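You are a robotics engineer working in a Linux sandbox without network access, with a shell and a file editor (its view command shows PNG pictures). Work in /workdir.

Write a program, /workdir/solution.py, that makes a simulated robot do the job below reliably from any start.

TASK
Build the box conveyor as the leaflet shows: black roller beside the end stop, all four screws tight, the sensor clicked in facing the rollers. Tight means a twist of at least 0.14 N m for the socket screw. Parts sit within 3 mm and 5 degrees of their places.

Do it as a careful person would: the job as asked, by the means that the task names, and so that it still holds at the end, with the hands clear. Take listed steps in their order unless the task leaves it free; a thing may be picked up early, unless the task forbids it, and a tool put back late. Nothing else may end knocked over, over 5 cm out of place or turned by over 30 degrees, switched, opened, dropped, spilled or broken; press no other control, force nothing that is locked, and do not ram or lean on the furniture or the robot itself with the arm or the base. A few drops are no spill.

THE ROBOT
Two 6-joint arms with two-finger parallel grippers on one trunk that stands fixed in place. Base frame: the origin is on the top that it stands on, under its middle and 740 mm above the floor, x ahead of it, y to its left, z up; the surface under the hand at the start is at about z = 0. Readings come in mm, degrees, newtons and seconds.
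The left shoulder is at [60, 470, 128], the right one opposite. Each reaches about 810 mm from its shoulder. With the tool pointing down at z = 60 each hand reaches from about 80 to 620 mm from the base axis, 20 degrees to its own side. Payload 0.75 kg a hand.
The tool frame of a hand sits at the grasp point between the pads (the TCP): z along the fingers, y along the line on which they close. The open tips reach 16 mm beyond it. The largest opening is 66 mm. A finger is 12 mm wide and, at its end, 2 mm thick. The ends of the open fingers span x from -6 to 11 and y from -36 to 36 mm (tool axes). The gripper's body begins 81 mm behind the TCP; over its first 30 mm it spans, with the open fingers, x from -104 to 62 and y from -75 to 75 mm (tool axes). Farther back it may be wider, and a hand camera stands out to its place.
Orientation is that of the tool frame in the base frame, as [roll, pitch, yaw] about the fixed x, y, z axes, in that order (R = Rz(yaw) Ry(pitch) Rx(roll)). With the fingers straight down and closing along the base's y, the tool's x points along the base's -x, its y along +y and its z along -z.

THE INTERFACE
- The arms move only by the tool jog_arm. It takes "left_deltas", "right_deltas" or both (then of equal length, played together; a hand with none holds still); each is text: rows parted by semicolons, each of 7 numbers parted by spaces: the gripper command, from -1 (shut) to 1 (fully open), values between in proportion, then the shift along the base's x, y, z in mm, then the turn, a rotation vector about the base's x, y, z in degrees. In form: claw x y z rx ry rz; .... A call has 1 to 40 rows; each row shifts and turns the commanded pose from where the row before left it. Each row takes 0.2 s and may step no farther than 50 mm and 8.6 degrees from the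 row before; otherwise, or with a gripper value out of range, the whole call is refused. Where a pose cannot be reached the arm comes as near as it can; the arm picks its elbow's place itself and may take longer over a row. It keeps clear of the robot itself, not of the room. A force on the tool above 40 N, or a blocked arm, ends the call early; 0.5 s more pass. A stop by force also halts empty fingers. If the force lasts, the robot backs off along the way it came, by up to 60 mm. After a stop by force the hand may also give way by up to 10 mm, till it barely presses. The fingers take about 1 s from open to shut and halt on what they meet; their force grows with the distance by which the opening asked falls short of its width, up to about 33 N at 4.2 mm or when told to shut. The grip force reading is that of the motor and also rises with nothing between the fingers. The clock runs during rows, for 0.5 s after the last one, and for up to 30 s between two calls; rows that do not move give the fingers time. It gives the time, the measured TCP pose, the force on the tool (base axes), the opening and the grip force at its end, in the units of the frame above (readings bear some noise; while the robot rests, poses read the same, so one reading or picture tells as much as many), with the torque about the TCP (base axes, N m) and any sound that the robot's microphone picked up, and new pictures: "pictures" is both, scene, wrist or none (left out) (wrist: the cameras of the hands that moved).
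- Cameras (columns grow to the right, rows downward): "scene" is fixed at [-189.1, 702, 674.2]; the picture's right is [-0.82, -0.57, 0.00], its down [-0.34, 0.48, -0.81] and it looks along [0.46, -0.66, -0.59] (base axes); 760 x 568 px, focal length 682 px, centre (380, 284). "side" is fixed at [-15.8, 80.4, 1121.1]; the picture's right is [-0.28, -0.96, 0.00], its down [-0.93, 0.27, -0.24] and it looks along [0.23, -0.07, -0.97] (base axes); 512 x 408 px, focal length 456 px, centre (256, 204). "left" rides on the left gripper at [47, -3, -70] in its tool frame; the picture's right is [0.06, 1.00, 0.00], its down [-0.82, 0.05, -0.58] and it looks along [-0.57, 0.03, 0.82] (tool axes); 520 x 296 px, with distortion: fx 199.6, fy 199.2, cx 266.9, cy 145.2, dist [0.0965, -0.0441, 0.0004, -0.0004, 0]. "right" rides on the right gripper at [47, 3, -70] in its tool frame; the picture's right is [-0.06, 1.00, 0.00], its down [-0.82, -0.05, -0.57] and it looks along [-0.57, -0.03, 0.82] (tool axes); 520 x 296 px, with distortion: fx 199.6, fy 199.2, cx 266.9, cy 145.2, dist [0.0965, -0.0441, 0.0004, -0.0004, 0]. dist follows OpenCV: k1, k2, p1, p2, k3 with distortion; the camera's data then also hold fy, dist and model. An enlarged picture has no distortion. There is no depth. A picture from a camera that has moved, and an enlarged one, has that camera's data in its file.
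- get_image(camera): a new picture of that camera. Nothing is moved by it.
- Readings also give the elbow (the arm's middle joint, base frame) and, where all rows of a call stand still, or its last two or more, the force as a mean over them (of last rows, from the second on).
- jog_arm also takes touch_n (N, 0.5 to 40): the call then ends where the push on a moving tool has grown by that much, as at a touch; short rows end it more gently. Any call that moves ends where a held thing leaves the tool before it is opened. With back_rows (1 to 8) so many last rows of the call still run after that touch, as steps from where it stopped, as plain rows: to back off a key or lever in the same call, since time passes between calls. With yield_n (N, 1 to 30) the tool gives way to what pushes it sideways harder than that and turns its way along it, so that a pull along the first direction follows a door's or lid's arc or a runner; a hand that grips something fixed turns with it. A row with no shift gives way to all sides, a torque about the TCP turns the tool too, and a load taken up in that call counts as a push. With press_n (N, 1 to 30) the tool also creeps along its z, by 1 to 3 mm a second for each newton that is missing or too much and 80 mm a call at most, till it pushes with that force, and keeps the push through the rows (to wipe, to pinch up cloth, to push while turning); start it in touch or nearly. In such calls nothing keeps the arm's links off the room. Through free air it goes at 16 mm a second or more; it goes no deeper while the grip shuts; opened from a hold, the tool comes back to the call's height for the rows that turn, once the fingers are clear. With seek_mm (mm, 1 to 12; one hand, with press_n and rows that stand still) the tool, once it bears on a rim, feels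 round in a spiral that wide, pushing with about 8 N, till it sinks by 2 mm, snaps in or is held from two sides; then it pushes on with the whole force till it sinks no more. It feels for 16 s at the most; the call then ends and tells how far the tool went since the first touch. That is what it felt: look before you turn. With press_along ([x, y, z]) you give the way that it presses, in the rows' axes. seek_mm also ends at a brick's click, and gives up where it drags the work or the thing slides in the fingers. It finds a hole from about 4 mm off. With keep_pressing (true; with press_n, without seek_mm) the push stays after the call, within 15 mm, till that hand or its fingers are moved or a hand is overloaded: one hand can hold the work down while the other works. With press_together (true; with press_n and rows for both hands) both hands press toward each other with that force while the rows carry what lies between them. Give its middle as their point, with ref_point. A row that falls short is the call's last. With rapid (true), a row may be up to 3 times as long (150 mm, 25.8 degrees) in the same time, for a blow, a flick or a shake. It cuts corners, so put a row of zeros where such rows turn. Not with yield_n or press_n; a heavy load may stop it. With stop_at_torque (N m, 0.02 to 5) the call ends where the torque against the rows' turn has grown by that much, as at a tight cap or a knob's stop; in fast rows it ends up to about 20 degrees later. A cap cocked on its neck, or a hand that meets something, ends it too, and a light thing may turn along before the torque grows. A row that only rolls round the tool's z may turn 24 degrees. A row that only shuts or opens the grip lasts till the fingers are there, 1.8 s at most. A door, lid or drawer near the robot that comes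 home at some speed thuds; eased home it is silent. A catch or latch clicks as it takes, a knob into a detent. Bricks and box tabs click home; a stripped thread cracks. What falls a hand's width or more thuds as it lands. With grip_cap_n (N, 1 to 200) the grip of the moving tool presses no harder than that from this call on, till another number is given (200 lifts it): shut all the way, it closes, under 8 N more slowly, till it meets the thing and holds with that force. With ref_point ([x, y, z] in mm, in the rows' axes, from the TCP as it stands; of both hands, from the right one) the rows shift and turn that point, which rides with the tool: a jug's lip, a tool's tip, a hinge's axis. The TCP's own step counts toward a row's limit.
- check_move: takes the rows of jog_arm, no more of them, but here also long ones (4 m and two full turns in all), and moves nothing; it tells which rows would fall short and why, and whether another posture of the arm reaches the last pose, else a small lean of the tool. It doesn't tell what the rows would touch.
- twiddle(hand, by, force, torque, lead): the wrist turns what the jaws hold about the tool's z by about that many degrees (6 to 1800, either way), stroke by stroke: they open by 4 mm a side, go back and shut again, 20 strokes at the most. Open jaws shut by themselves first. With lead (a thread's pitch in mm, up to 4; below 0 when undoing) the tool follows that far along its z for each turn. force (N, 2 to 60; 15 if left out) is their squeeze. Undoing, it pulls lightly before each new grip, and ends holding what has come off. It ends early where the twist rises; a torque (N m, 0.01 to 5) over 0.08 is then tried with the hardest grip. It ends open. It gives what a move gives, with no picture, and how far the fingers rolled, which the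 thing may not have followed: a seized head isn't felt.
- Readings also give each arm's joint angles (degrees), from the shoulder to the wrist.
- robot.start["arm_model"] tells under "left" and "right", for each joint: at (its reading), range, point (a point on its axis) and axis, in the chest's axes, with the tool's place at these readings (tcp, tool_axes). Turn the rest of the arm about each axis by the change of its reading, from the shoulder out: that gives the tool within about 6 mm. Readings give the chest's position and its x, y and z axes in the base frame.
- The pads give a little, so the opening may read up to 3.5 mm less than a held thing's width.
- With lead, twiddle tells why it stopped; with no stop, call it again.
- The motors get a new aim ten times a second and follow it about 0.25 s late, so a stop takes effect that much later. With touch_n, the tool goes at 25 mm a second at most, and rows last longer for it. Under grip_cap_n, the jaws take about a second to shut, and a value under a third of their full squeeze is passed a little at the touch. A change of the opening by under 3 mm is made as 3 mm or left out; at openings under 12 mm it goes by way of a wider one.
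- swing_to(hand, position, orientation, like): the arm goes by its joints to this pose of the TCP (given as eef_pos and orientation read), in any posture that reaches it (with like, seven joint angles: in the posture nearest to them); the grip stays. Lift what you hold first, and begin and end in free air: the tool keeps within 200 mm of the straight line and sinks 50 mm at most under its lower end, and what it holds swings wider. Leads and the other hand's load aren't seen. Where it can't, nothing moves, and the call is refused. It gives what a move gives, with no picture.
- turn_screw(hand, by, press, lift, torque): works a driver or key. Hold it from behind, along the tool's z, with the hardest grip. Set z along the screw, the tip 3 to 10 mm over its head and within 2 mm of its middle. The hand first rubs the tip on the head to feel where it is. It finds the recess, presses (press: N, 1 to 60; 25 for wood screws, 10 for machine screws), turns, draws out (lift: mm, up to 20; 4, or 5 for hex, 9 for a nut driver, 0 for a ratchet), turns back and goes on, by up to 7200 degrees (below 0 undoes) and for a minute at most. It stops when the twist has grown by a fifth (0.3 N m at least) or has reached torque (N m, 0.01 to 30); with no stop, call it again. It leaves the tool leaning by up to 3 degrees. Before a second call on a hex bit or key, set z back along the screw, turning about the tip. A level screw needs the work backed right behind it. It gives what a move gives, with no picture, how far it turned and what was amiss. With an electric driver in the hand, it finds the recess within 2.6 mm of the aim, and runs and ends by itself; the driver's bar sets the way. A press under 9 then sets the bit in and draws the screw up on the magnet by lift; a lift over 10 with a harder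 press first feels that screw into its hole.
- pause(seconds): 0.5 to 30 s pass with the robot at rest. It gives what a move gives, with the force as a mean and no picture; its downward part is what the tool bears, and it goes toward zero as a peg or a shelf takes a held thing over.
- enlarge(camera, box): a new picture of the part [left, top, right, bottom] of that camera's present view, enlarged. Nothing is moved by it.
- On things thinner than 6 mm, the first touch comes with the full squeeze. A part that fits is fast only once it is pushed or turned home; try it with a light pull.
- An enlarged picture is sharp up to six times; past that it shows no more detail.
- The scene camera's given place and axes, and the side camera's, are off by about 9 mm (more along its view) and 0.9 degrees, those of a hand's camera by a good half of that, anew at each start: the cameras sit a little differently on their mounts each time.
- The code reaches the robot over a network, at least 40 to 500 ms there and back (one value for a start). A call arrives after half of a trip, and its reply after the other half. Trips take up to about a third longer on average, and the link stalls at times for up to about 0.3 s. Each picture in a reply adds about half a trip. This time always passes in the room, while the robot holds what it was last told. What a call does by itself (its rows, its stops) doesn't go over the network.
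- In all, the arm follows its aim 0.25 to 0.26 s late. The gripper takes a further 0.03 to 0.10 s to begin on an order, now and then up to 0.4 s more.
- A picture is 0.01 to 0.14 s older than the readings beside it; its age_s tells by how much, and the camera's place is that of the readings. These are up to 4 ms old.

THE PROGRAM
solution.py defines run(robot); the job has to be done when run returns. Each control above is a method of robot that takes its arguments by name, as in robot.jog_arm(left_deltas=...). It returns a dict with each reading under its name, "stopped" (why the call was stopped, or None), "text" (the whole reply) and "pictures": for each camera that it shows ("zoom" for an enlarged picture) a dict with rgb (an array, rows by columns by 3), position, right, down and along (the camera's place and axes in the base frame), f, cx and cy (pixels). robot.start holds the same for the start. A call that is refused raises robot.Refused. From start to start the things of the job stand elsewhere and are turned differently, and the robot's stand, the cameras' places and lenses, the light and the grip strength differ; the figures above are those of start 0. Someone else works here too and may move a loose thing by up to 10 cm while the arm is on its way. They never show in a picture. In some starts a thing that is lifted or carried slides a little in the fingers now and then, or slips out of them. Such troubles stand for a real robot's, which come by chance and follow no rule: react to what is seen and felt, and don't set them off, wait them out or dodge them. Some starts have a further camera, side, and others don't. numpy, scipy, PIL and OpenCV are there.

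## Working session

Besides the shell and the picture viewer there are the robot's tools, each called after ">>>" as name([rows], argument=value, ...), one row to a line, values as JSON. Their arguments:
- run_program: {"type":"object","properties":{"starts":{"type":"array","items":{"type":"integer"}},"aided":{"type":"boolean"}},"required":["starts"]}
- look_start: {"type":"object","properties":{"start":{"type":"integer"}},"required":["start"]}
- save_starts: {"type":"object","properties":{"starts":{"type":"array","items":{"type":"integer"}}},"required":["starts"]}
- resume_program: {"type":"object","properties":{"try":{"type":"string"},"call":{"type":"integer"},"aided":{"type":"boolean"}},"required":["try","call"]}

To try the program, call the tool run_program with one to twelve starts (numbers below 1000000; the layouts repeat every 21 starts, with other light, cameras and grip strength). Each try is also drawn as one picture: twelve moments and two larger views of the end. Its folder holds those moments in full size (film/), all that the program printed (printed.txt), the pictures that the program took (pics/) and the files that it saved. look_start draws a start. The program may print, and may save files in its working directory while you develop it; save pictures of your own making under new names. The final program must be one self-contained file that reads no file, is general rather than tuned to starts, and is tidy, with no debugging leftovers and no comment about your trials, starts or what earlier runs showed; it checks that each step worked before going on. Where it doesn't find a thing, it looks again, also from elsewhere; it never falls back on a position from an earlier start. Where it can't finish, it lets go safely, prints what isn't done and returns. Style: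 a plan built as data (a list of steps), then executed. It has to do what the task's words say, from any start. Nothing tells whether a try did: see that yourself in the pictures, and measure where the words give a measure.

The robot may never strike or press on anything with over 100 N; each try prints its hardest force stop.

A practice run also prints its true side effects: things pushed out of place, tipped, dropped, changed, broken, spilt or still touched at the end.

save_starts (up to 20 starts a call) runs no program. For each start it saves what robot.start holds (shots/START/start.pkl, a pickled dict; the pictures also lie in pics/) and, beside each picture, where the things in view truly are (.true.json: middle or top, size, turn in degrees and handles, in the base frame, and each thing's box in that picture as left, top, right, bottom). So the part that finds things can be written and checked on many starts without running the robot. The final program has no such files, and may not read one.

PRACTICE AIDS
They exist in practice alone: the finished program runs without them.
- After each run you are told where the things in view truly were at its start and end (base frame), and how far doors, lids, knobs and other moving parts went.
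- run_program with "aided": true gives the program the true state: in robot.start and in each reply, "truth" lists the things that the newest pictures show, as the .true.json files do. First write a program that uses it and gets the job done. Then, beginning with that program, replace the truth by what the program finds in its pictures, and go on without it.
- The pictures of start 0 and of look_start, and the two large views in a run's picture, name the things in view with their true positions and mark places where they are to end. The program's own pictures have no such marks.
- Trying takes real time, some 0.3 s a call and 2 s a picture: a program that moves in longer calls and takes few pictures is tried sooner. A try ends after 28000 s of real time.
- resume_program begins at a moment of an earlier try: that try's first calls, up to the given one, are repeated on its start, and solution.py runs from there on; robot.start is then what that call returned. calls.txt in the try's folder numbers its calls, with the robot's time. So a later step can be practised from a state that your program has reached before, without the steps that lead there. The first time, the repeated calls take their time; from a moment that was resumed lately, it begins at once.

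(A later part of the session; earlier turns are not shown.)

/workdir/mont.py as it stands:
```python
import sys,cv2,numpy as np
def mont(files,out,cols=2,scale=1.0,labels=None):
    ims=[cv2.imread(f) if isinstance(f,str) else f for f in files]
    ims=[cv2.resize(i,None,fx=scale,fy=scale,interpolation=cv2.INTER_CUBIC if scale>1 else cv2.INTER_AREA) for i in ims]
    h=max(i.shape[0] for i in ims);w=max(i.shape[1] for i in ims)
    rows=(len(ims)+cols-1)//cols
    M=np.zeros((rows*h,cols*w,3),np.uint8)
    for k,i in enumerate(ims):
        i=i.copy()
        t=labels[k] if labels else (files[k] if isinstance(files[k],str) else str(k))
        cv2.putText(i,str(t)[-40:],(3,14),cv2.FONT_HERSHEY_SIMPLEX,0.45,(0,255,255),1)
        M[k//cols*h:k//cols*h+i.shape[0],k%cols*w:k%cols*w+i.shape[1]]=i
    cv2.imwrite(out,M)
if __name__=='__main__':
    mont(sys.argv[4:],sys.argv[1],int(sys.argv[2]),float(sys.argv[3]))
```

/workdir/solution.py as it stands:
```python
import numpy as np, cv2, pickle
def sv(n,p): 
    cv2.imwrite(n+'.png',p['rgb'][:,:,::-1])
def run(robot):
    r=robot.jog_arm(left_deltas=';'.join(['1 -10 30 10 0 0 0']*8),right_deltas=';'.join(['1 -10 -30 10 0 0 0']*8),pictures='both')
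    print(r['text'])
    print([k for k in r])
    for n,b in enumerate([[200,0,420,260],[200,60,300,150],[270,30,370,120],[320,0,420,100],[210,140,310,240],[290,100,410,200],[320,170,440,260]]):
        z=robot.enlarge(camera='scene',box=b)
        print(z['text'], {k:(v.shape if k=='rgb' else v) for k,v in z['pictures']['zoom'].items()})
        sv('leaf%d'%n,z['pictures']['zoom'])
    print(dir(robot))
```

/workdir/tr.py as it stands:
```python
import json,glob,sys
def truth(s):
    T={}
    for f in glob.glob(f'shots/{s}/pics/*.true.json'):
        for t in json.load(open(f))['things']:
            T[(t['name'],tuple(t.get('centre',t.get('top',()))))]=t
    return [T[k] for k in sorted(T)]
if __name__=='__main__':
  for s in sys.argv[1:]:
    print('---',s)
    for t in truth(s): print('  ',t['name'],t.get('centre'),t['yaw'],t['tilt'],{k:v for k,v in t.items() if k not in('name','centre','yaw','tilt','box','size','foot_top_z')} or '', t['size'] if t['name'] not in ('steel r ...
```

View /workdir/v/a.png

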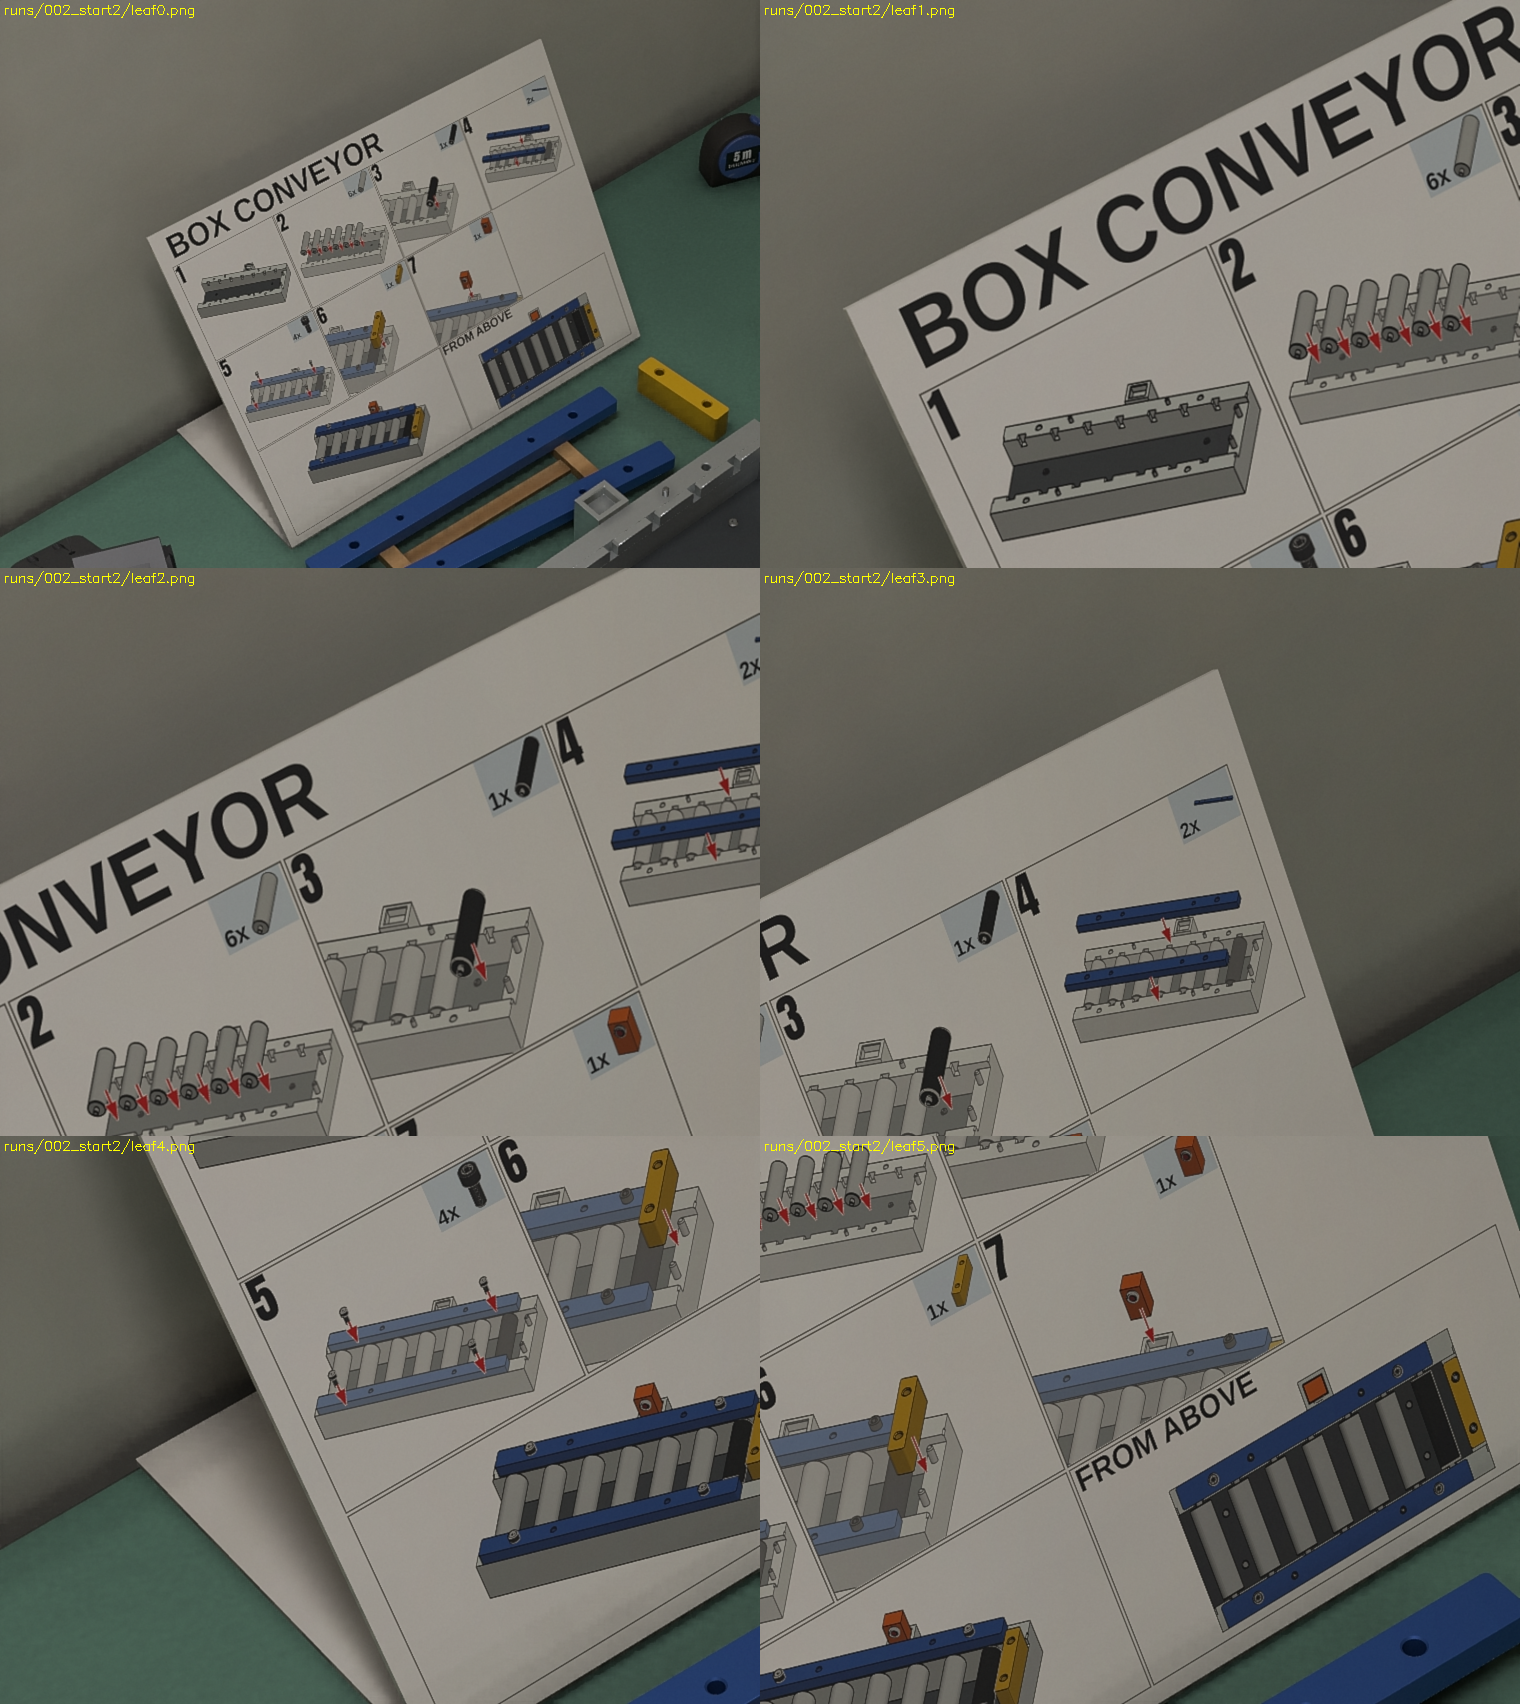

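```bash
cd /workdir; python3 - <<'E'
from tr import truth
import os
for s in range(20):
    T=truth(s)
    print('---',s,'side' if os.path.exists(f'shots/{s}/pics/000_side.png') else 'noside')
    for n in ['brake roller','steel roller','guide rail','end stop','socket screw','box sensor','hex driver']:
        L=[t for t in T if t['name']==n]
        if n=='steel roller': L=[t for t in L if t['centre'][2]!=22]
        print('  ',n[:6],'; '.join('%d %d %d y%d t%d'%(*t['centre'],t['yaw'],t['tilt']) for t in L),end='')
        if n in('steel roller','end stop'): print()
    print()
    o=[t for t in T if t['name'] not in ['brake roller','steel roller','guide rail','end stop','socket screw','box sensor','hex driver','roller rest','rail rest']]
    if o: print(o)
E
```

```text
--- 0 side
   brake  426 185 22 y-91 t0   steel  296 390 14 y140 t0; 430 322 18 y-44 t6
   guide  253 -51 13 y-86 t0; 423 -235 17 y97 t3   end st 352 -367 16 y-165 t0
   socket 107 -245 5 y-143 t81; 242 -274 5 y-145 t81; 255 -491 18 y-94 t0; 258 -453 18 y-94 t0   box se 395 -466 11 y-73 t82   hex dr 
--- 1 side
   brake  481 226 22 y-87 t0   steel  285 193 20 y155 t0; 323 443 17 y148 t4
   guide  442 -11 19 y-82 t0; 501 -3 19 y-82 t0   end st 492 -327 16 y-88 t0
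   socket 128 -182 18 y-57 t0; 149 -214 18 y-57 t0; 170 -246 18 y-57 t0; 258 -409 5 y-92 t81   box se 346 -405 11 y22 t82   hex dr 
--- 2 side
   brake  429 212 22 y-110 t0   steel  442 415 14 y-109 t0
   guide  449 -28 19 y-98 t0; 521 -34 19 y-92 t0   end st 469 -256 16 y-86 t0
   socket 199 -409 5 y126 t81; 213 -556 5 y161 t80; 302 -424 18 y-102 t0; 310 -387 18 y-102 t0   box se 479 -429 11 y168 t82   hex dr 
--- 3 side
   brake  470 188 14 y-91 t0   steel  334 479 14 y-100 t0; 530 378 18 y-65 t8
   guide  432 -15 15 y99 t3; 526 -20 19 y-90 t0   end st 504 -275 16 y-83 t0
   socket 234 -377 18 y-92 t0; 235 -339 18 y-92 t0; 368 -248 5 y12 t81; 425 -259 5 y20 t81   box se 375 -309 11 y70 t82   hex dr 
--- 4 side
   brake  507 257 22 y-73 t0   steel  241 489 14 y166 t0
   guide  451 -6 19 y-101 t0; 504 -8 19 y-102 t0   end st 408 -284 16 y3 t0
   socket 303 -247 5 y133 t80; 310 -416 18 y-99 t0; 316 -378 18 y-99 t0; 365 -303 10 y-52 t108   box se 473 -339 11 y-131 t82   hex dr 
--- 5 side
   brake  410 200 22 y-102 t0   steel  367 495 14 y81 t0
   guide  458 -49 19 y-88 t0; 518 -46 19 y-88 t0   end st 294 -313 16 y-87 t0
   socket 168 -176 18 y-86 t0; 171 -213 18 y-86 t0; 276 -505 5 y2 t80; 282 -408 5 y151 t81   box se 382 -375 11 y96 t82   hex dr 
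--- 6 side
   brake  432 190 22 y-99 t0   steel  220 376 17 y140 t5
   guide  407 -30 19 y-96 t0; 466 -36 19 y-96 t0   end st 341 -329 16 y-78 t0
   socket 215 -441 18 y-80 t0; 222 -478 18 y-80 t0; 235 -338 10 y76 t107; 244 -301 5 y-121 t81   box se 418 -455 11 y-21 t82   hex dr 
--- 7 side
   brake  429 225 20 y60 t0   steel  356 462 14 y16 t0
   guide  181 31 7 y79 t0; 521 -32 19 y-90 t0   end st 405 -281 16 y-129 t0
   socket 170 -229 18 y-81 t0; 176 -266 18 y-81 t0; 182 -304 18 y-81 t0; 323 -483 5 y60 t81   box se 400 -359 11 y122 t82   hex dr 
--- 8 side
   brake  523 293 22 y-73 t0   steel  299 509 14 y-70 t0; 466 417 18 y-129 t6
   guide  435 64 19 y-91 t0; 495 62 19 y-91 t0   end st 414 -254 16 y-70 t0
   socket 200 -336 18 y-95 t0; 207 -260 18 y-95 t0; 211 -222 18 y-95 t0; 258 -458 5 y140 t81   box se 492 -324 11 y-74 t82   hex dr 
--- 9 side
   brake  471 258 22 y-120 t0   steel  309 492 14 y-109 t0
   guide  331 8 16 y86 t0; 498 -58 19 y101 t0   end st 427 -296 16 y-137 t0
   socket 151 -152 5 y-94 t81; 214 -376 5 y52 t80; 271 -404 18 y-91 t0; 272 -328 18 y-91 t0   box se 573 -336 11 y110 t82   hex dr 
--- 10 side
   brake  462 240 14 y77 t0   steel  210 237 14 y108 t0; 351 502 14 y119 t0
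   guide  455 22 19 y-87 t0; 515 25 19 y-87 t0   end st 455 -240 16 y12 t0
   socket 136 -238 18 y-64 t0; 169 -306 18 y-64 t0; 186 -340 18 y-64 t0; 284 -177 5 y-141 t81   box se 355 -444 11 y-95 t82   hex dr 
--- 11 side
   brake  447 183 22 y-88 t0   steel  248 167 18 y-179 t5; 284 403 18 y-30 t5; 470 319 18 y151 t6
   guide  384 -92 14 y80 t2; 479 -78 19 y-93 t0   end st 428 -319 16 y68 t0
   socket 89 -318 5 y150 t81; 197 -560 5 y-88 t81; 264 -429 18 y-102 t0   box se 341 -313 11 y-95 t82   hex dr 
--- 12 side
   brake  467 283 22 y-84 t0   steel  312 476 14 y62 t1
   guide  169 -13 7 y100 t0; 505 30 19 y-96 t0   end st 410 -256 16 y56 t0
   socket 173 -263 18 y-78 t0; 180 -300 18 y-78 t0; 196 -374 18 y-78 t0; 346 -348 5 y-102 t81   box se 282 -354 11 y25 t82   hex dr 
--- 13 side
   brake  451 283 22 y-101 t0   steel  472 512 14 y-92 t0
   guide  434 41 19 y-91 t0; 494 40 19 y-91 t0   end st 368 -201 16 y-71 t0
   socket 186 -126 5 y119 t81; 202 -355 18 y-95 t0; 206 -317 18 y-95 t0; 304 -136 11 y34 t81   box se 510 -283 11 y168 t82   hex dr 
--- 14 side
   brake  461 279 22 y-96 t0   steel  231 452 14 y-63 t0
   guide  453 -33 19 y-81 t0; 518 -76 19 y-87 t0   end st 427 -285 16 y-147 t0
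   socket 177 -399 5 y-170 t81; 215 -505 5 y-175 t81; 293 -241 18 y-87 t0; 330 -265 11 y-31 t112   box se 416 -385 11 y42 t82   hex dr 
--- 15 side
   brake  448 284 22 y-83 t0   steel  217 466 14 y106 t0; 232 204 19 y49 t14; 415 423 17 y67 t7
   guide  443 -19 19 y-86 t0; 512 -117 19 y-83 t0   end st 371 -294 16 y-6 t0
   socket 163 -276 18 y-70 t0; 176 -311 18 y-70 t0; 189 -347 18 y-70 t0   box se 448 -463 11 y80 t82   hex dr 217 -420 65 y-69 t2
--- 16 side
   brake  487 261 22 y-104 t0   steel  290 172 20 y-178 t0; 412 469 14 y-55 t0
   guide  447 -71 19 y-96 t0; 507 -78 19 y-96 t0   end st 353 -330 16 y-75 t0
   socket 219 -311 18 y-85 t0; 225 -386 18 y-85 t0; 228 -424 18 y-85 t0; 276 -249 5 y-171 t81   box se 453 -380 11 y-77 t82   hex dr 
--- 17 side
   brake  463 280 22 y-117 t0   steel  342 487 14 y45 t0
   guide  187 33 7 y96 t0; 497 -25 19 y-92 t0   end st 409 -228 16 y-28 t0
   socket 172 -268 18 y-70 t0; 185 -304 18 y-70 t0; 197 -510 5 y103 t81; 198 -340 18 y-70 t0   box se 499 -324 11 y27 t82   hex dr 
--- 18 side
   brake  474 142 14 y-129 t157   steel  260 418 14 y-125 t0
   guide  466 -70 19 y-90 t0; 526 -70 19 y-90 t0   end st 456 -293 16 y-76 t0
   socket 211 -313 5 y-40 t81; 212 -531 5 y61 t80; 286 -417 18 y-84 t0; 294 -493 18 y-84 t0   box se 537 -408 11 y-46 t82   hex dr 
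--- 19 side
   brake  453 329 22 y-78 t0   steel  245 513 18 y-44 t7; 291 229 18 y-163 t5
   guide  462 74 19 y-90 t0; 522 74 19 y-90 t0   end st 304 -247 16 y-97 t0
   socket 137 -213 18 y-65 t0; 153 -248 18 y-65 t0; 170 -282 18 y-65 t0; 264 -181 5 y-172 t81   box se 395 -383 11 y173 t82   hex dr 
```

>>> look_start(start=7)

```text
t: 0.0
left_eef_pos: [343.7, 239.0, 235.3]
left_orientation: [179.6, -0.4, 179.9]
left_ft_force: [0.2, -0.7, 1.3]
left_wrist_torque: [0.01, -0.01, 0.0]
left_finger_gap: 66.0
left_grip_force: 0.0
left_joint angles: [39.2, 1.6, 0.0, 86.7, 0.0, 92.3, 39.1]
left_elbow: [112.9, 427.2, 426.0]
right_eef_pos: [339.4, -101.2, 233.9]
right_orientation: [-179.4, -0.3, -179.9]
right_ft_force: [-0.6, -0.7, -0.6]
right_wrist_torque: [0.0, -0.03, -0.06]
right_finger_gap: 66.0
right_grip_force: 0.1
right_joint angles: [52.9, 22.4, 0.0, 57.8, -0.1, 100.5, 52.8]
right_elbow: [162.1, -335.1, 383.1]
chest position: [-0.1, -0.2, 127.9]
chest axes: [[1.0, -0.0002, 0.0], [0.0002, 1.0, 0.0], [0.0, 0.0, 1.0]]
pictures: runs/003_start7/pics/000_scene.png, runs/003_start7/pics/000_right.png, runs/003_start7/pics/000_left.png, runs/003_start7/pics/000_side.png
```

```bash
cd /workdir; python3 mont.py v/a.png 3 0.85 shots/{4,5,6,7,8,9,10,11,12}/pics/000_scene.png; python3 mont.py v/b.png 3 0.85 shots/{13,14,15,16,17,18,19}/pics/000_scene.png runs/003_start7/pics/000_scene.png
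```

```text
(no output)
```

View /workdir/v/a.png

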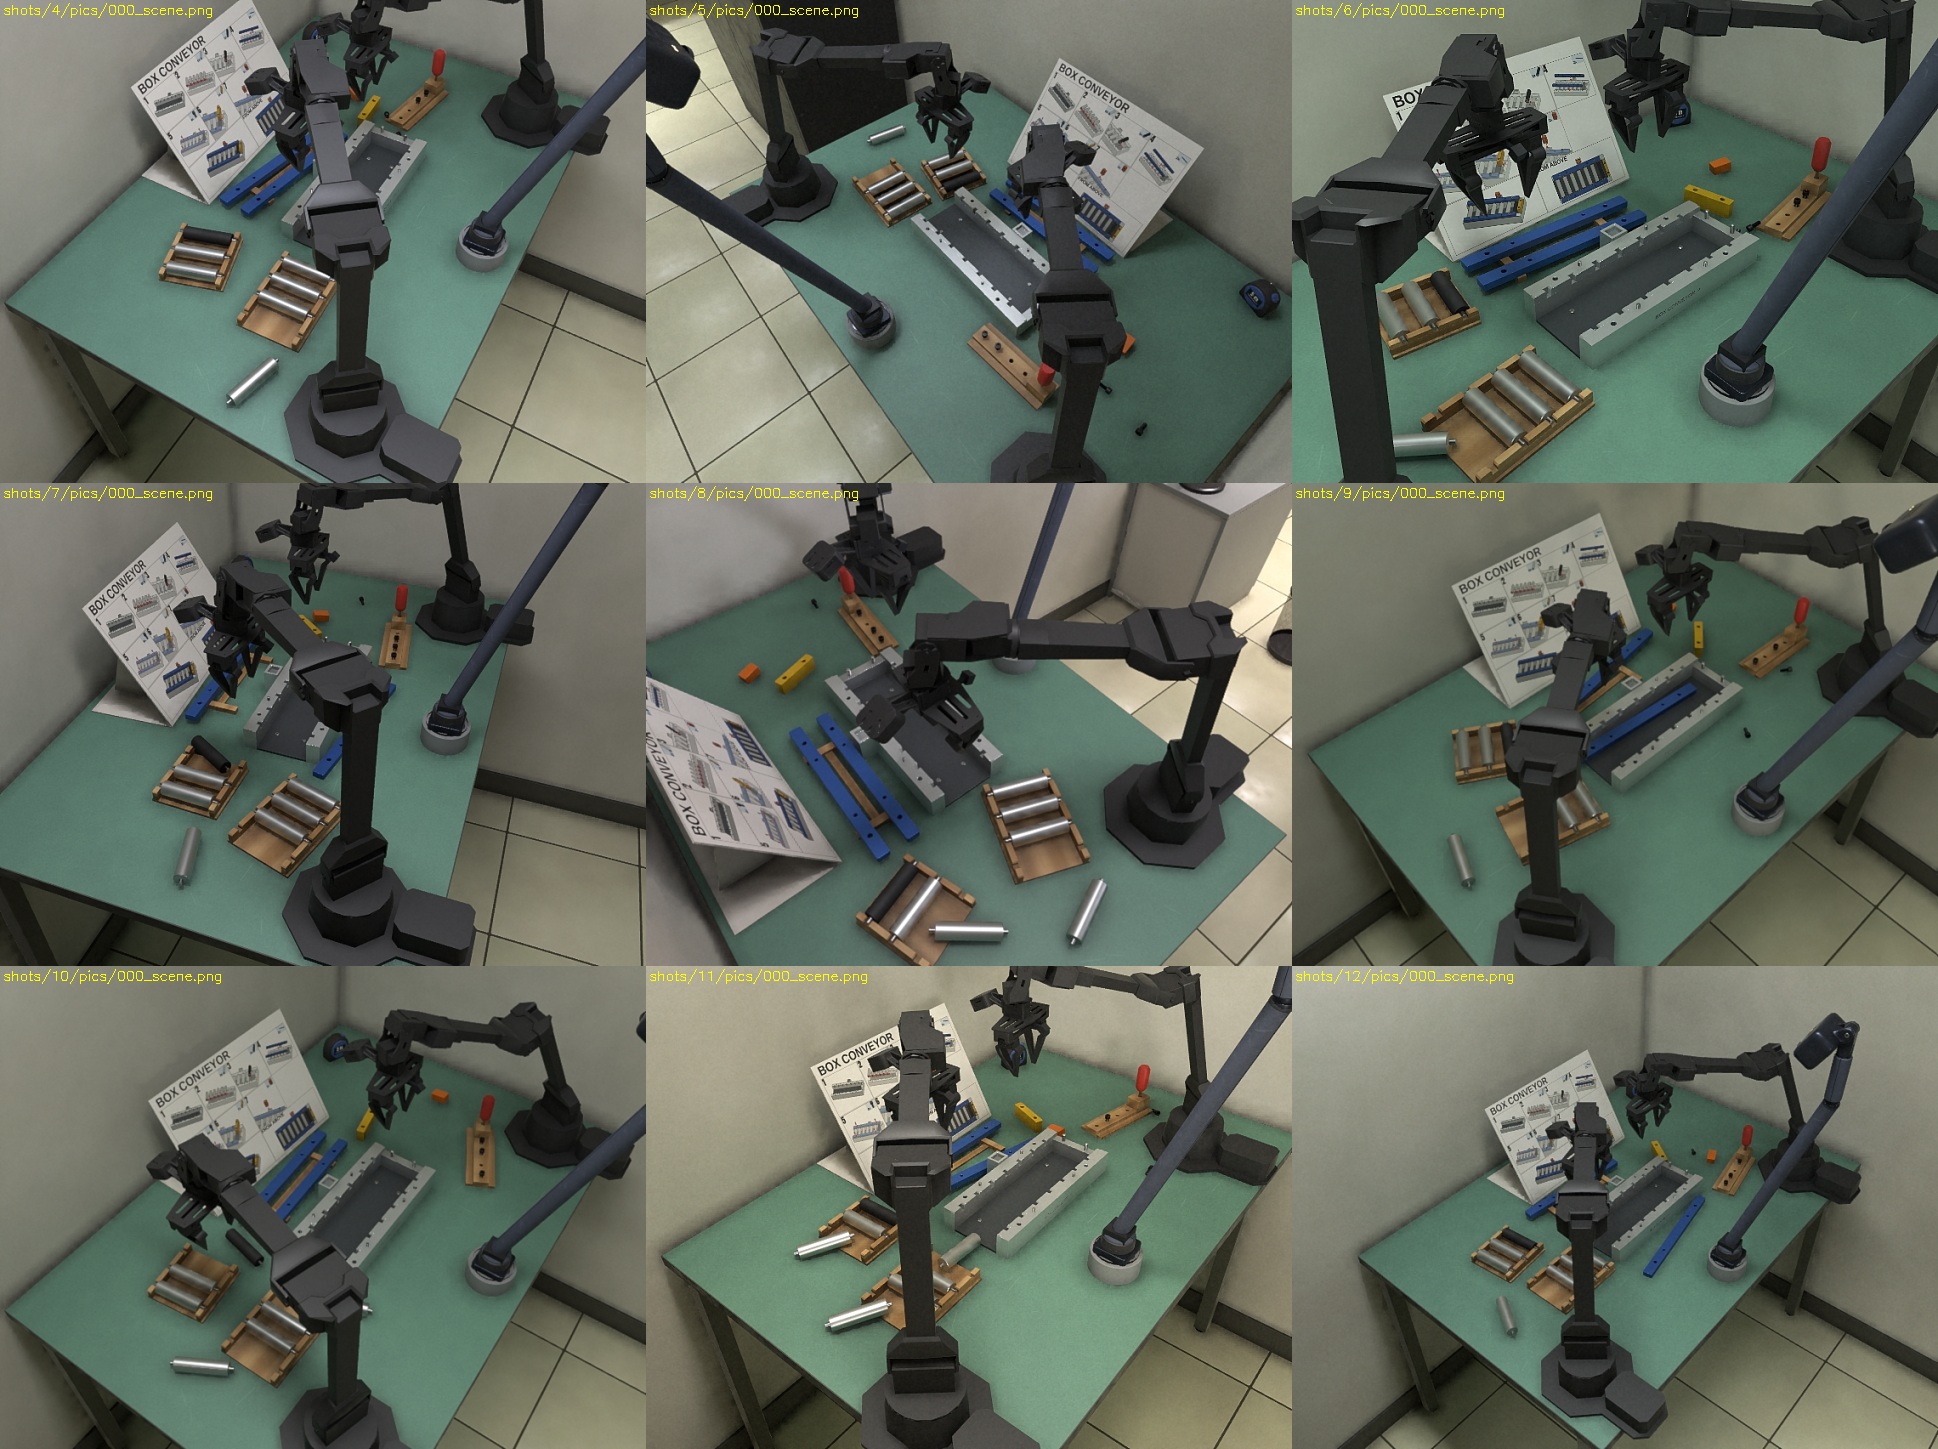

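View /workdir/v/b.png

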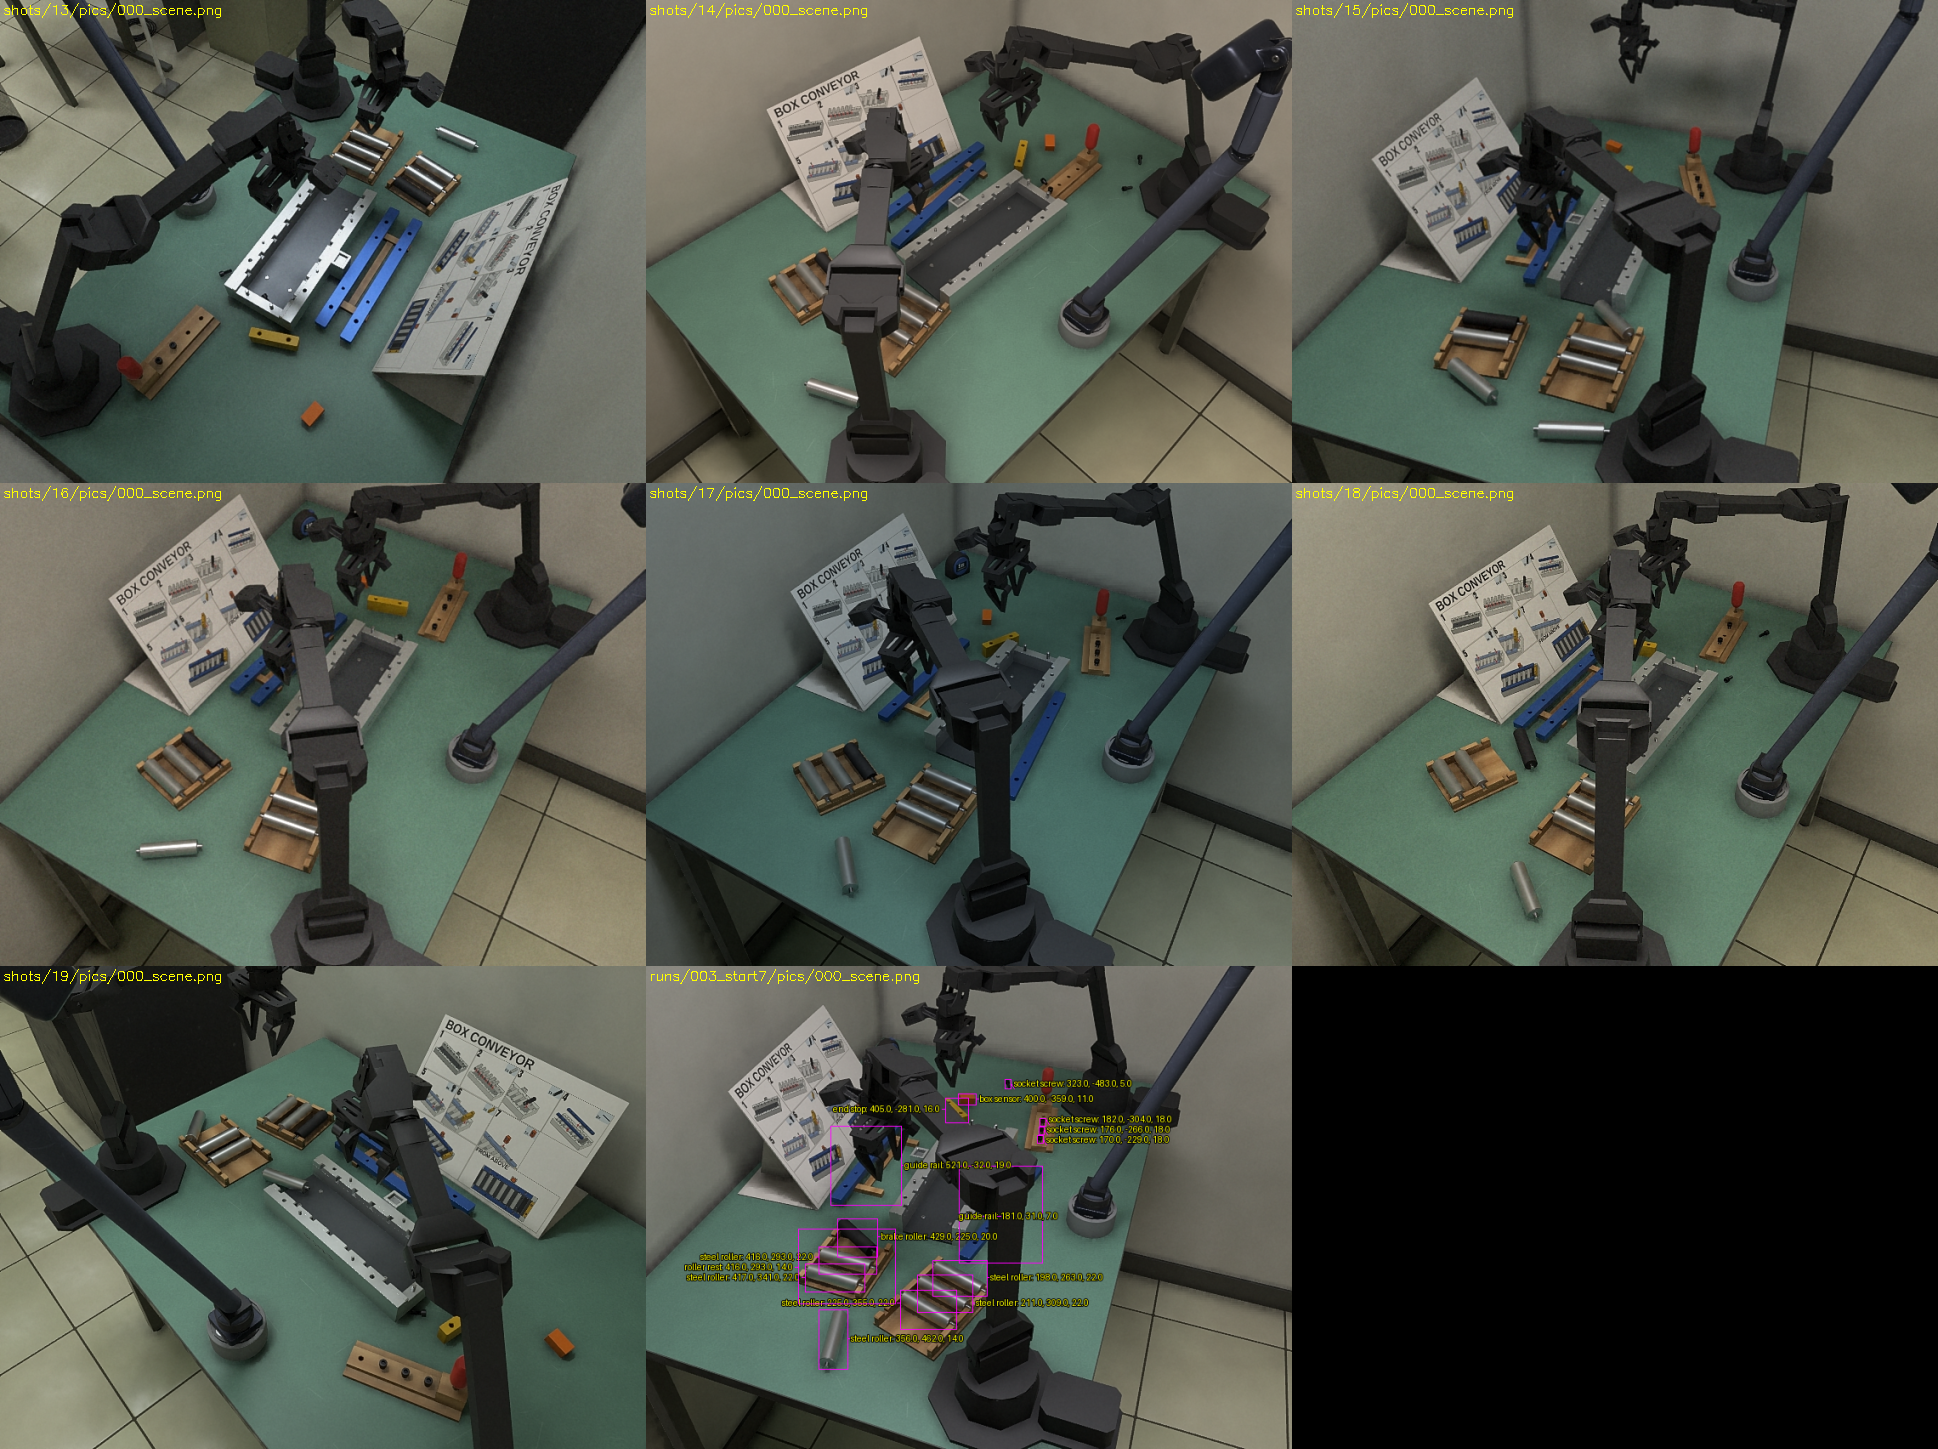

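```bash
cd /workdir; cat > xlib.py <<'E'
import numpy as np, cv2, pickle, time
from scipy.spatial.transform import Rotation as Rot
LOG=[]
def rpy(o): return Rot.from_euler('xyz',o,degrees=True).as_matrix()
def down(yaw=0,pitch=0,roll=0):
    return Rot.from_euler('z',yaw,degrees=True).as_matrix()@np.diag([-1.,1,-1])@Rot.from_euler('yx',[pitch,roll],degrees=True).as_matrix()
class X:
    def __init__(s,robot):
        s.r=robot; s.last=robot.start
        s.cmd={h:(np.array(robot.start[h+'_eef_pos'],float),rpy(robot.start[h+'_orientation'])) for h in('left','right')}
        s.g={'left':1,'right':1}
        s.log('start',robot.start)
    def log(s,tag,r,**k):
        d=dict(r); d['tag']=tag; d['cmd']={h:(p.copy(),R.copy()) for h,(p,R) in s.cmd.items()}; d['wall']=time.time(); d.update(k); LOG.append(d)
        if 'left_eef_pos' in r: s.last=r
        return r
    def pose(s,h): return np.array(s.last[h+'_eef_pos']),rpy(s.last[h+'_orientation'])
    def go(s,h,p=None,R=None,g=None,step=30,rstep=7,still=2,tag='go',pictures='none',**k):
        p0,R0=s.cmd[h]
        p=p0 if p is None else np.array(p,float); R=R0 if R is None else R
        if g is not None: s.g[h]=g
        d=p-p0; w=Rot.from_matrix(R@R0.T).as_rotvec(degrees=True)
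        n=int(max(1,np.ceil(np.linalg.norm(d)/step),np.ceil(np.linalg.norm(w)/rstep)))
        rows=['%.3f %.3f %.3f %.3f %.4f %.4f %.4f'%(s.g[h],*(d/n),*(w/n))]*n+['%.3f 0 0 0 0 0 0'%s.g[h]]*still
        r=s.r.jog_arm(**{h+'_deltas':';'.join(rows)},pictures=pictures,**k)
        s.cmd[h]=(p,R)
        if r['stopped']: print('STOP',r['stopped'])
        return s.log(tag,r,hand=h)
    def rows(s,h,rows,tag='rows',pictures='none',**k):
        p,R=s.cmd[h]
        for q in rows:
            p=p+np.array(q[1:4]); R=Rot.from_rotvec(q[4:7],degrees=True).as_matrix()@R; s.g[h]=q[0]
        r=s.r.jog_arm(**{h+'_deltas':';'.join(' '.join('%.4f'%v for v in q) for q in rows)},pictures=pictures,**k)
        s.cmd[h]=(p,R)
        if r['stopped']: print('STOP',r['stopped'])
        return s.log(tag,r,hand=h)
    def pic(s,c,tag='pic'): return s.log(tag,s.r.get_image(camera=c),cam=c,state={k:v for k,v in s.last.items() if k not in('pictures','truth')})
    def zoom(s,c,b,tag='zoom'): return s.log(tag,s.r.enlarge(camera=c,box=[int(v) for v in b]),cam=c,box=b,state={k:v for k,v in s.last.items() if k not in('pictures','truth')})
    def save(s): pickle.dump(LOG,open('log.pkl','wb'))
E
cat > body.py <<'E'
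def run(robot):
    x=X(robot)
    try:
        x.go('left',[230,400,300],down())
        for i,(p,yaw,pit) in enumerate([([320,-30,200],0,25),([320,-150,110],0,0),([320,-150,110],90,0),([320,-150,110],-90,0),([320,-20,110],0,0),([400,-70,100],0,0),([320,80,110],0,0),([320,80,110],90,0),([300,-400,160],0,0),([479,-429,70],0,0),([199,-409,60],0,0)]):
            x.go('right',p,down(yaw,pit))
            r=x.pic('right')
            print(i,p,x.last['right_eef_pos'],x.last['right_orientation'],x.last['right_ft_force'], x.last['t'])
            x.zoom('right',[140,20,400,168])
            if i==0: print(r['text'],[k for k in r],r.get('truth'))
        x.go('right',[250,-400,300],down())
        for b in ([280,170,530,360],[290,270,400,360],[400,180,530,280],[350,200,460,290],[500,110,640,230],[440,110,520,170],[280,360,400,470]):
            x.zoom('scene',b)
    finally:
        x.save()
E
cat xlib.py body.py > solution.py
```

```text
(no output)
```

>>> run_program(starts=[2], aided=true)

```text
start 2: the program ran to its end; ended at 45 s after 42 calls; force stops 0; side effects: none; picture: runs/004_start2/film.png
truly, at the start (base frame, mm): steel roller middle [442.0, 415.0, 14.0], turned -109.0 degrees; steel roller middle [216.0, 295.0, 22.0], turned -84.0 degrees; steel roller middle [221.0, 247.0, 22.0], turned -84.0 degrees; steel roller middle [226.0, 200.0, 22.0], turned -84.0 degrees; steel roller middle [462.0, 302.0, 22.0], turned -110.0 degrees; steel roller middle [445.0, 257.0, 22.0], turned -110.0 degrees; brake roller middle [429.0, 212.0, 22.0], turned -110.0 degrees; guide rail middle [449.0, -28.0, 19.0], turned -98.0 degrees; guide rail middle [521.0, -34.0, 19.0], turned -92.0 degrees; end stop middle [469.0, -256.0, 16.0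], turned -86.0 degrees; socket screw middle [310.0, -387.0, 18.0], turned -102.0 degrees; socket screw middle [302.0, -424.0, 18.0], turned -102.0 degrees; socket screw middle [199.0, -409.0, 5.0], turned 126.0 degrees; socket screw middle [213.0, -556.0, 5.0], turned 161.0 degrees; box sensor middle [479.0, -429.0, 11.0], turned 168.0 degrees; roller rest middle [218.0, 271.0, 14.0], turned -84.0 degrees
truly, at the end (base frame, mm): steel roller middle [442.0, 415.0, 14.0], turned -109.0 degrees; steel roller middle [216.0, 295.0, 22.0], turned -84.0 degrees; steel roller middle [221.0, 247.0, 22.0], turned -84.0 degrees; steel roller middle [226.0, 200.0, 22.0], turned -84.0 degrees; steel roller middle [462.0, 302.0, 22.0], turned -110.0 degrees; steel roller middle [445.0, 257.0, 22.0], turned -110.0 degrees; brake roller middle [429.0, 212.0, 22.0], turned -110.0 degrees; guide rail middle [449.0, -28.0, 19.0], turned -98.0 degrees; guide rail middle [521.0, -34.0, 19.0], turned -92.0 degrees; end stop middle [469.0, -256.0, 16.0], turned -86.0 degrees; socket screw middle [310.0, -387.0, 18.0], turned -102.0 degrees; socket screw middle [302.0, -424.0, 18.0], turned -102.0 degrees; socket screw middle [199.0, -409.0, 5.0], turned 126.0 degrees; socket screw middle [213.0, -556.0, 5.0], turned 161.0 degrees; box sensor middle [479.0, -429.0, 11.0], turned 168.0 degrees; hex driver middle [277.0, -539.0, 65.0], turned -102.0 degrees
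er', 'centre': [462.0, 302.0, 22.0], 'size': [27.0, 122.0, 27.0], 'yaw': -110.0, 'tilt': 0, 'foot_top_z': [8.0, 36.0]}, {'name': 'steel roller', 'centre': [445.0, 257.0, 22.0], 'size': [27.0, 122.0, 27.0], 'yaw': -110.0, 'tilt': 0, 'foot_top_z': [8.0, 36.0]}, {'name': 'brake roller', 'centre': [429.0, 212.0, 22.0], 'size': [27.0, 122.0, 27.0], 'yaw': -110.0, 'tilt': 0, 'foot_top_z': [8.0, 36.0]}, {'name': 'guide rail', 'centre': [449.0, -28.0, 19.0], 'size': [340.0, 26.0, 14.0], 'yaw': -98.0, 'tilt': 0, 'foot_top_z': [12.0, 26.0]}, {'name': 'guide rail', 'centre': [521.0, -34.0, 19.0], 'size': [340.0, 26.0, 14.0], 'yaw': -92.0, 'tilt': 0, 'foot_top_z': [12.0, 26.0]}, {'name': 'end stop', 'centre': [469.0, -256.0, 16.0], 'size': [20.0, 100.0, 32.0], 'yaw': -86.0, 'tilt': 0, 'foot_top_z': [0.0, 32.0]}, {'name': 'socket screw', 'centre': [310.0, -387.0, 18.0], 'size': [13.0, 13.0, 28.0], 'yaw': -102.0, 'tilt': 0, 'foot_top_z': [4.0, 32.0]}, {'name': 'socket screw', 'centre': [302.0, -424.0, 18.0], 'size': [13.0, 13.0, 28.0], 'yaw': -102.0, 'tilt': 0, 'foot_top_z': [4.0, 32.0]}, {'name': 'socket screw', 'centre': [199.0, -409.0, 5.0], 'size': [13.0, 13.0, 28.0], 'yaw': 126.0, 'tilt': 81, 'foot_top_z': [-5.0, 16.0]}, {'name': 'socket screw', 'centre': [213.0, -556.0, 5.0], 'size': [13.0, 13.0, 28.0], 'yaw': 161.0, 'tilt': 80, 'foot_top_z': [-3.0, 14.0]}, {'name': 'box sensor', 'centre': [479.0, -429.0, 11.0], 'size': [24.0, 24.0, 40.0], 'yaw': 168.0, 'tilt': 82, 'foot_top_z': [-4.0, 26.0]}, {'name': 'rail rest', 'centre': [491.0, -33.0, 6.0], 'size': [216.0, 92.0, 12.0], 'yaw': -92.0, 'tilt': 0, 'foot_top_z': [0.0, 12.0]}]
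1 [320, -150, 110] [319.9, -162.1, 109.8] [-179.2, 2.2, -179.4] [11.8, 15.5, 0.8] 6.9
2 [320, -150, 110] [318.7, -164.6, 115.6] [177.8, 2.7, -90.1] [-5.1, -5.1, -6.1] 10.8
3 [320, -150, 110] [318.2, -164.8, 121.8] [179.4, 4.5, 90.5] [-11.8, -12.4, -4.8] 17.4
4 [320, -20, 110] [320.5, -35.1, 118.9] [180.0, 3.5, 179.8] [-11.4, -20.6, -5.2] 21.3
5 [400, -70, 100] [397.6, -82.9, 111.0] [-179.8, 3.1, -179.9] [-15.1, -16.5, -2.6] 23.5
6 [320, 80, 110] [332.2, 44.8, 116.4] [179.7, 3.5, -180.0] [-5.6, -12.1, -0.6] 25.7
7 [320, 80, 110] [330.3, 44.1, 116.5] [178.4, 3.2, -90.2] [-14.4, -22.9, -5.5] 29.7
8 [300, -400, 160] [312.9, -435.1, 168.5] [178.9, 2.9, 180.0] [12.3, 2.2, -0.4] 34.5
9 [479, -429, 70] [485.1, -461.6, 77.4] [178.7, 2.8, -180.0] [-16.5, 0.7, 0.3] 37.2
10 [199, -409, 60] [211.6, -442.8, 73.1] [178.9, 3.3, 179.9] [15.2, 0.2, -1.4] 40.8
```

```bash
cd /workdir; ls runs; cat runs/004*/printed.txt | cut -c1-1500
```

```text
002_start2
003_start7
004_start2
0 [320, -30, 200] [321.0, -41.7, 212.0] [179.7, -21.4, 179.8] [-11.0, -11.2, -4.2] 4.4
taken ['stopped', 'text', 'taken', 'truth', 'pictures'] [{'name': 'steel roller', 'centre': [442.0, 415.0, 14.0], 'size': [27.0, 122.0, 27.0], 'yaw': -109.0, 'tilt': 0, 'foot_top_z': [0.0, 28.0]}, {'name': 'steel roller', 'centre': [216.0, 295.0, 22.0], 'size': [27.0, 122.0, 27.0], 'yaw': -84.0, 'tilt': 0, 'foot_top_z': [8.0, 36.0]}, {'name': 'steel roller', 'centre': [221.0, 247.0, 22.0], 'size': [27.0, 122.0, 27.0], 'yaw': -84.0, 'tilt': 0, 'foot_top_z': [8.0, 36.0]}, {'name': 'steel roller', 'centre': [226.0, 200.0, 22.0], 'size': [27.0, 122.0, 27.0], 'yaw': -84.0, 'tilt': 0, 'foot_top_z': [8.0, 36.0]}, {'name': 'steel roller', 'centre': [462.0, 302.0, 22.0], 'size': [27.0, 122.0, 27.0], 'yaw': -110.0, 'tilt': 0, 'foot_top_z':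 [8.0, 36.0]}, {'name': 'steel roller', 'centre': [445.0, 257.0, 22.0], 'size': [27.0, 122.0, 27.0], 'yaw': -110.0, 'tilt': 0, 'foot_top_z': [8.0, 36.0]}, {'name': 'brake roller', 'centre': [429.0, 212.0, 22.0], 'size': [27.0, 122.0, 27.0], 'yaw': -110.0, 'tilt': 0, 'foot_top_z': [8.0, 36.0]}, {'name': 'guide rail', 'centre': [449.0, -28.0, 19.0], 'size': [340.0, 26.0, 14.0], 'yaw': -98.0, 'tilt': 0, 'foot_top_z': [12.0, 26.0]}, {'name': 'guide rail', 'centre': [521.0, -34.0, 19.0], 'size': [340.0, 26.0, 14.0], 'yaw': -92.0, 'tilt': 0, 'foot_top_z': [12.0, 26.0]}, {'name': 'end stop', 'centre': [469.0, -256.0, 16.0], 'size': [20.0, 100.0, 32.0], 'yaw': -86.0, 'tilt': 0, 'foot_top_z': [0.0, 32.0]}, {'name': 'socket screw', 'centre': [310.0, -387.0, 18.
1 [320, -150, 110] [319.9, -162.1, 109.8] [-179.2, 2.2, -179.4] [11.8, 15.5, 0.8] 6.9
2 [320, -150, 110] [318.7, -164.6, 115.6] [177.8, 2.7, -90.1] [-5.1, -5.1, -6.1] 10.8
3 [320, -150, 110] [318.2, -164.8, 121.8] [179.4, 4.5, 90.5] [-11.8, -12.4, -4.8] 17.4
4 [320, -20, 110] [320.5, -35.1, 118.9] [180.0, 3.5, 179.8] [-11.4, -20.6, -5.2] 21.3
5 [400, -70, 100] [397.6, -82.9, 111.0] [-179.8, 3.1, -179.9] [-15.1, -16.5, -2.6] 23.5
6 [320, 80, 110] [332.2, 44.8, 116.4] [179.7, 3.5, -180.0] [-5.6, -12.1, -0.6] 25.7
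7 [320, 80, 110] [330.3, 44.1, 116.5] [178.4, 3.2, -90.2] [-14.4, -22.9, -5.5] 29.7
8 [300, -400, 160] [312.9, -435.1, 168.5] [178.9, 2.9, 180.0] [12.3, 2.2, -0.4] 34.5
9 [479, -429, 70] [485.1, -461.6, 77.4] [178.7, 2.8, -180.0] [-16.5, 0.7, 0.3] 37.2
10 [199, -409, 60] [211.6, -442.8, 73.1] [178.9, 3.3, 179.9] [15.2, 0.2, -1.4] 40.8
```

```bash
cd /workdir; cat > lg.py <<'E'
import pickle,glob,numpy as np,cv2
def load(n):
    d=glob.glob('runs/%03d_*'%n)[0]
    return pickle.load(open(d+'/log.pkl','rb'))
def bgr(e,c=None):
    P=e['pictures']; c=c or list(P)[0]
    return np.ascontiguousarray(P[c]['rgb'][:,:,::-1])
E
python3 - <<'E'
from lg import *
from mont import mont
L=load(4)
t0=L[0]['wall']
print([(e['tag'],round(e['wall']-t0,1)) for e in L])
P=[e for e in L if e['tag']=='pic'];Z=[e for e in L if e['tag']=='zoom']
print(Z[0]['text'],{k:v for k,v in Z[0]['pictures']['zoom'].items() if k!='rgb'},bgr(Z[0]).shape)
ims=[]
for a,b in zip(P[:6],Z[:6]): ims+=[bgr(a),bgr(b)]
mont(ims,'v/a.png',4,0.95)
ims=[]
for a,b in zip(P[6:],Z[6:11]): ims+=[bgr(a),bgr(b)]
mont(ims,'v/b.png',4,0.95)
mont([bgr(z) for z in Z[11:17]],'v/c.png',2,1)
for e in L:
    if e['tag']=='go': print([l for l in e['text'].split('\n') if not l.startswith(('left','right','chest','t:'))])
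E
```

```text
[('start', 0.0), ('go', 1.8), ('go', 2.9), ('pic', 3.6), ('zoom', 4.2), ('go', 5.2), ('pic', 6.0), ('zoom', 6.4), ('go', 8.4), ('pic', 9.6), ('zoom', 10.1), ('go', 14.8), ('pic', 15.7), ('zoom', 16.2), ('go', 18.3), ('pic', 18.9), ('zoom', 19.4), ('go', 20.5), ('pic', 21.3), ('zoom', 21.7), ('go', 23.2), ('pic', 23.8), ('zoom', 24.3), ('go', 27.1), ('pic', 27.9), ('zoom', 28.5), ('go', 31.0), ('pic', 31.5), ('zoom', 32.0), ('go', 33.1), ('pic', 33.6), ('zoom', 34.0), ('go', 36.5), ('pic', 37.4), ('zoom', 37.8), ('go', 40.0), ('zoom', 40.9), ('zoom', 41.6), ('zoom', 42.3), ('zoom', 43.1), ('zoom', 43.8), ('zoom', 44.4), ('zoom', 45.2)]
2.04 times; it has an f, cx and cy of its own {'position': array([303. , -38.9, 294.2]), 'right': array([ 0.0613,  0.998 , -0.0139]), 'down': array([ 0.9701, -0.0564,  0.2361]), 'along': array([ 0.2348, -0.0281, -0.9717]), 'f': 407.3, 'cx': 253.9, 'cy': 248.7, 'age_s': 0.029} (295, 520, 3)
[]
[]
[]
[]
[]
[]
[]
[]
[]
[]
[]
[]
[]
```

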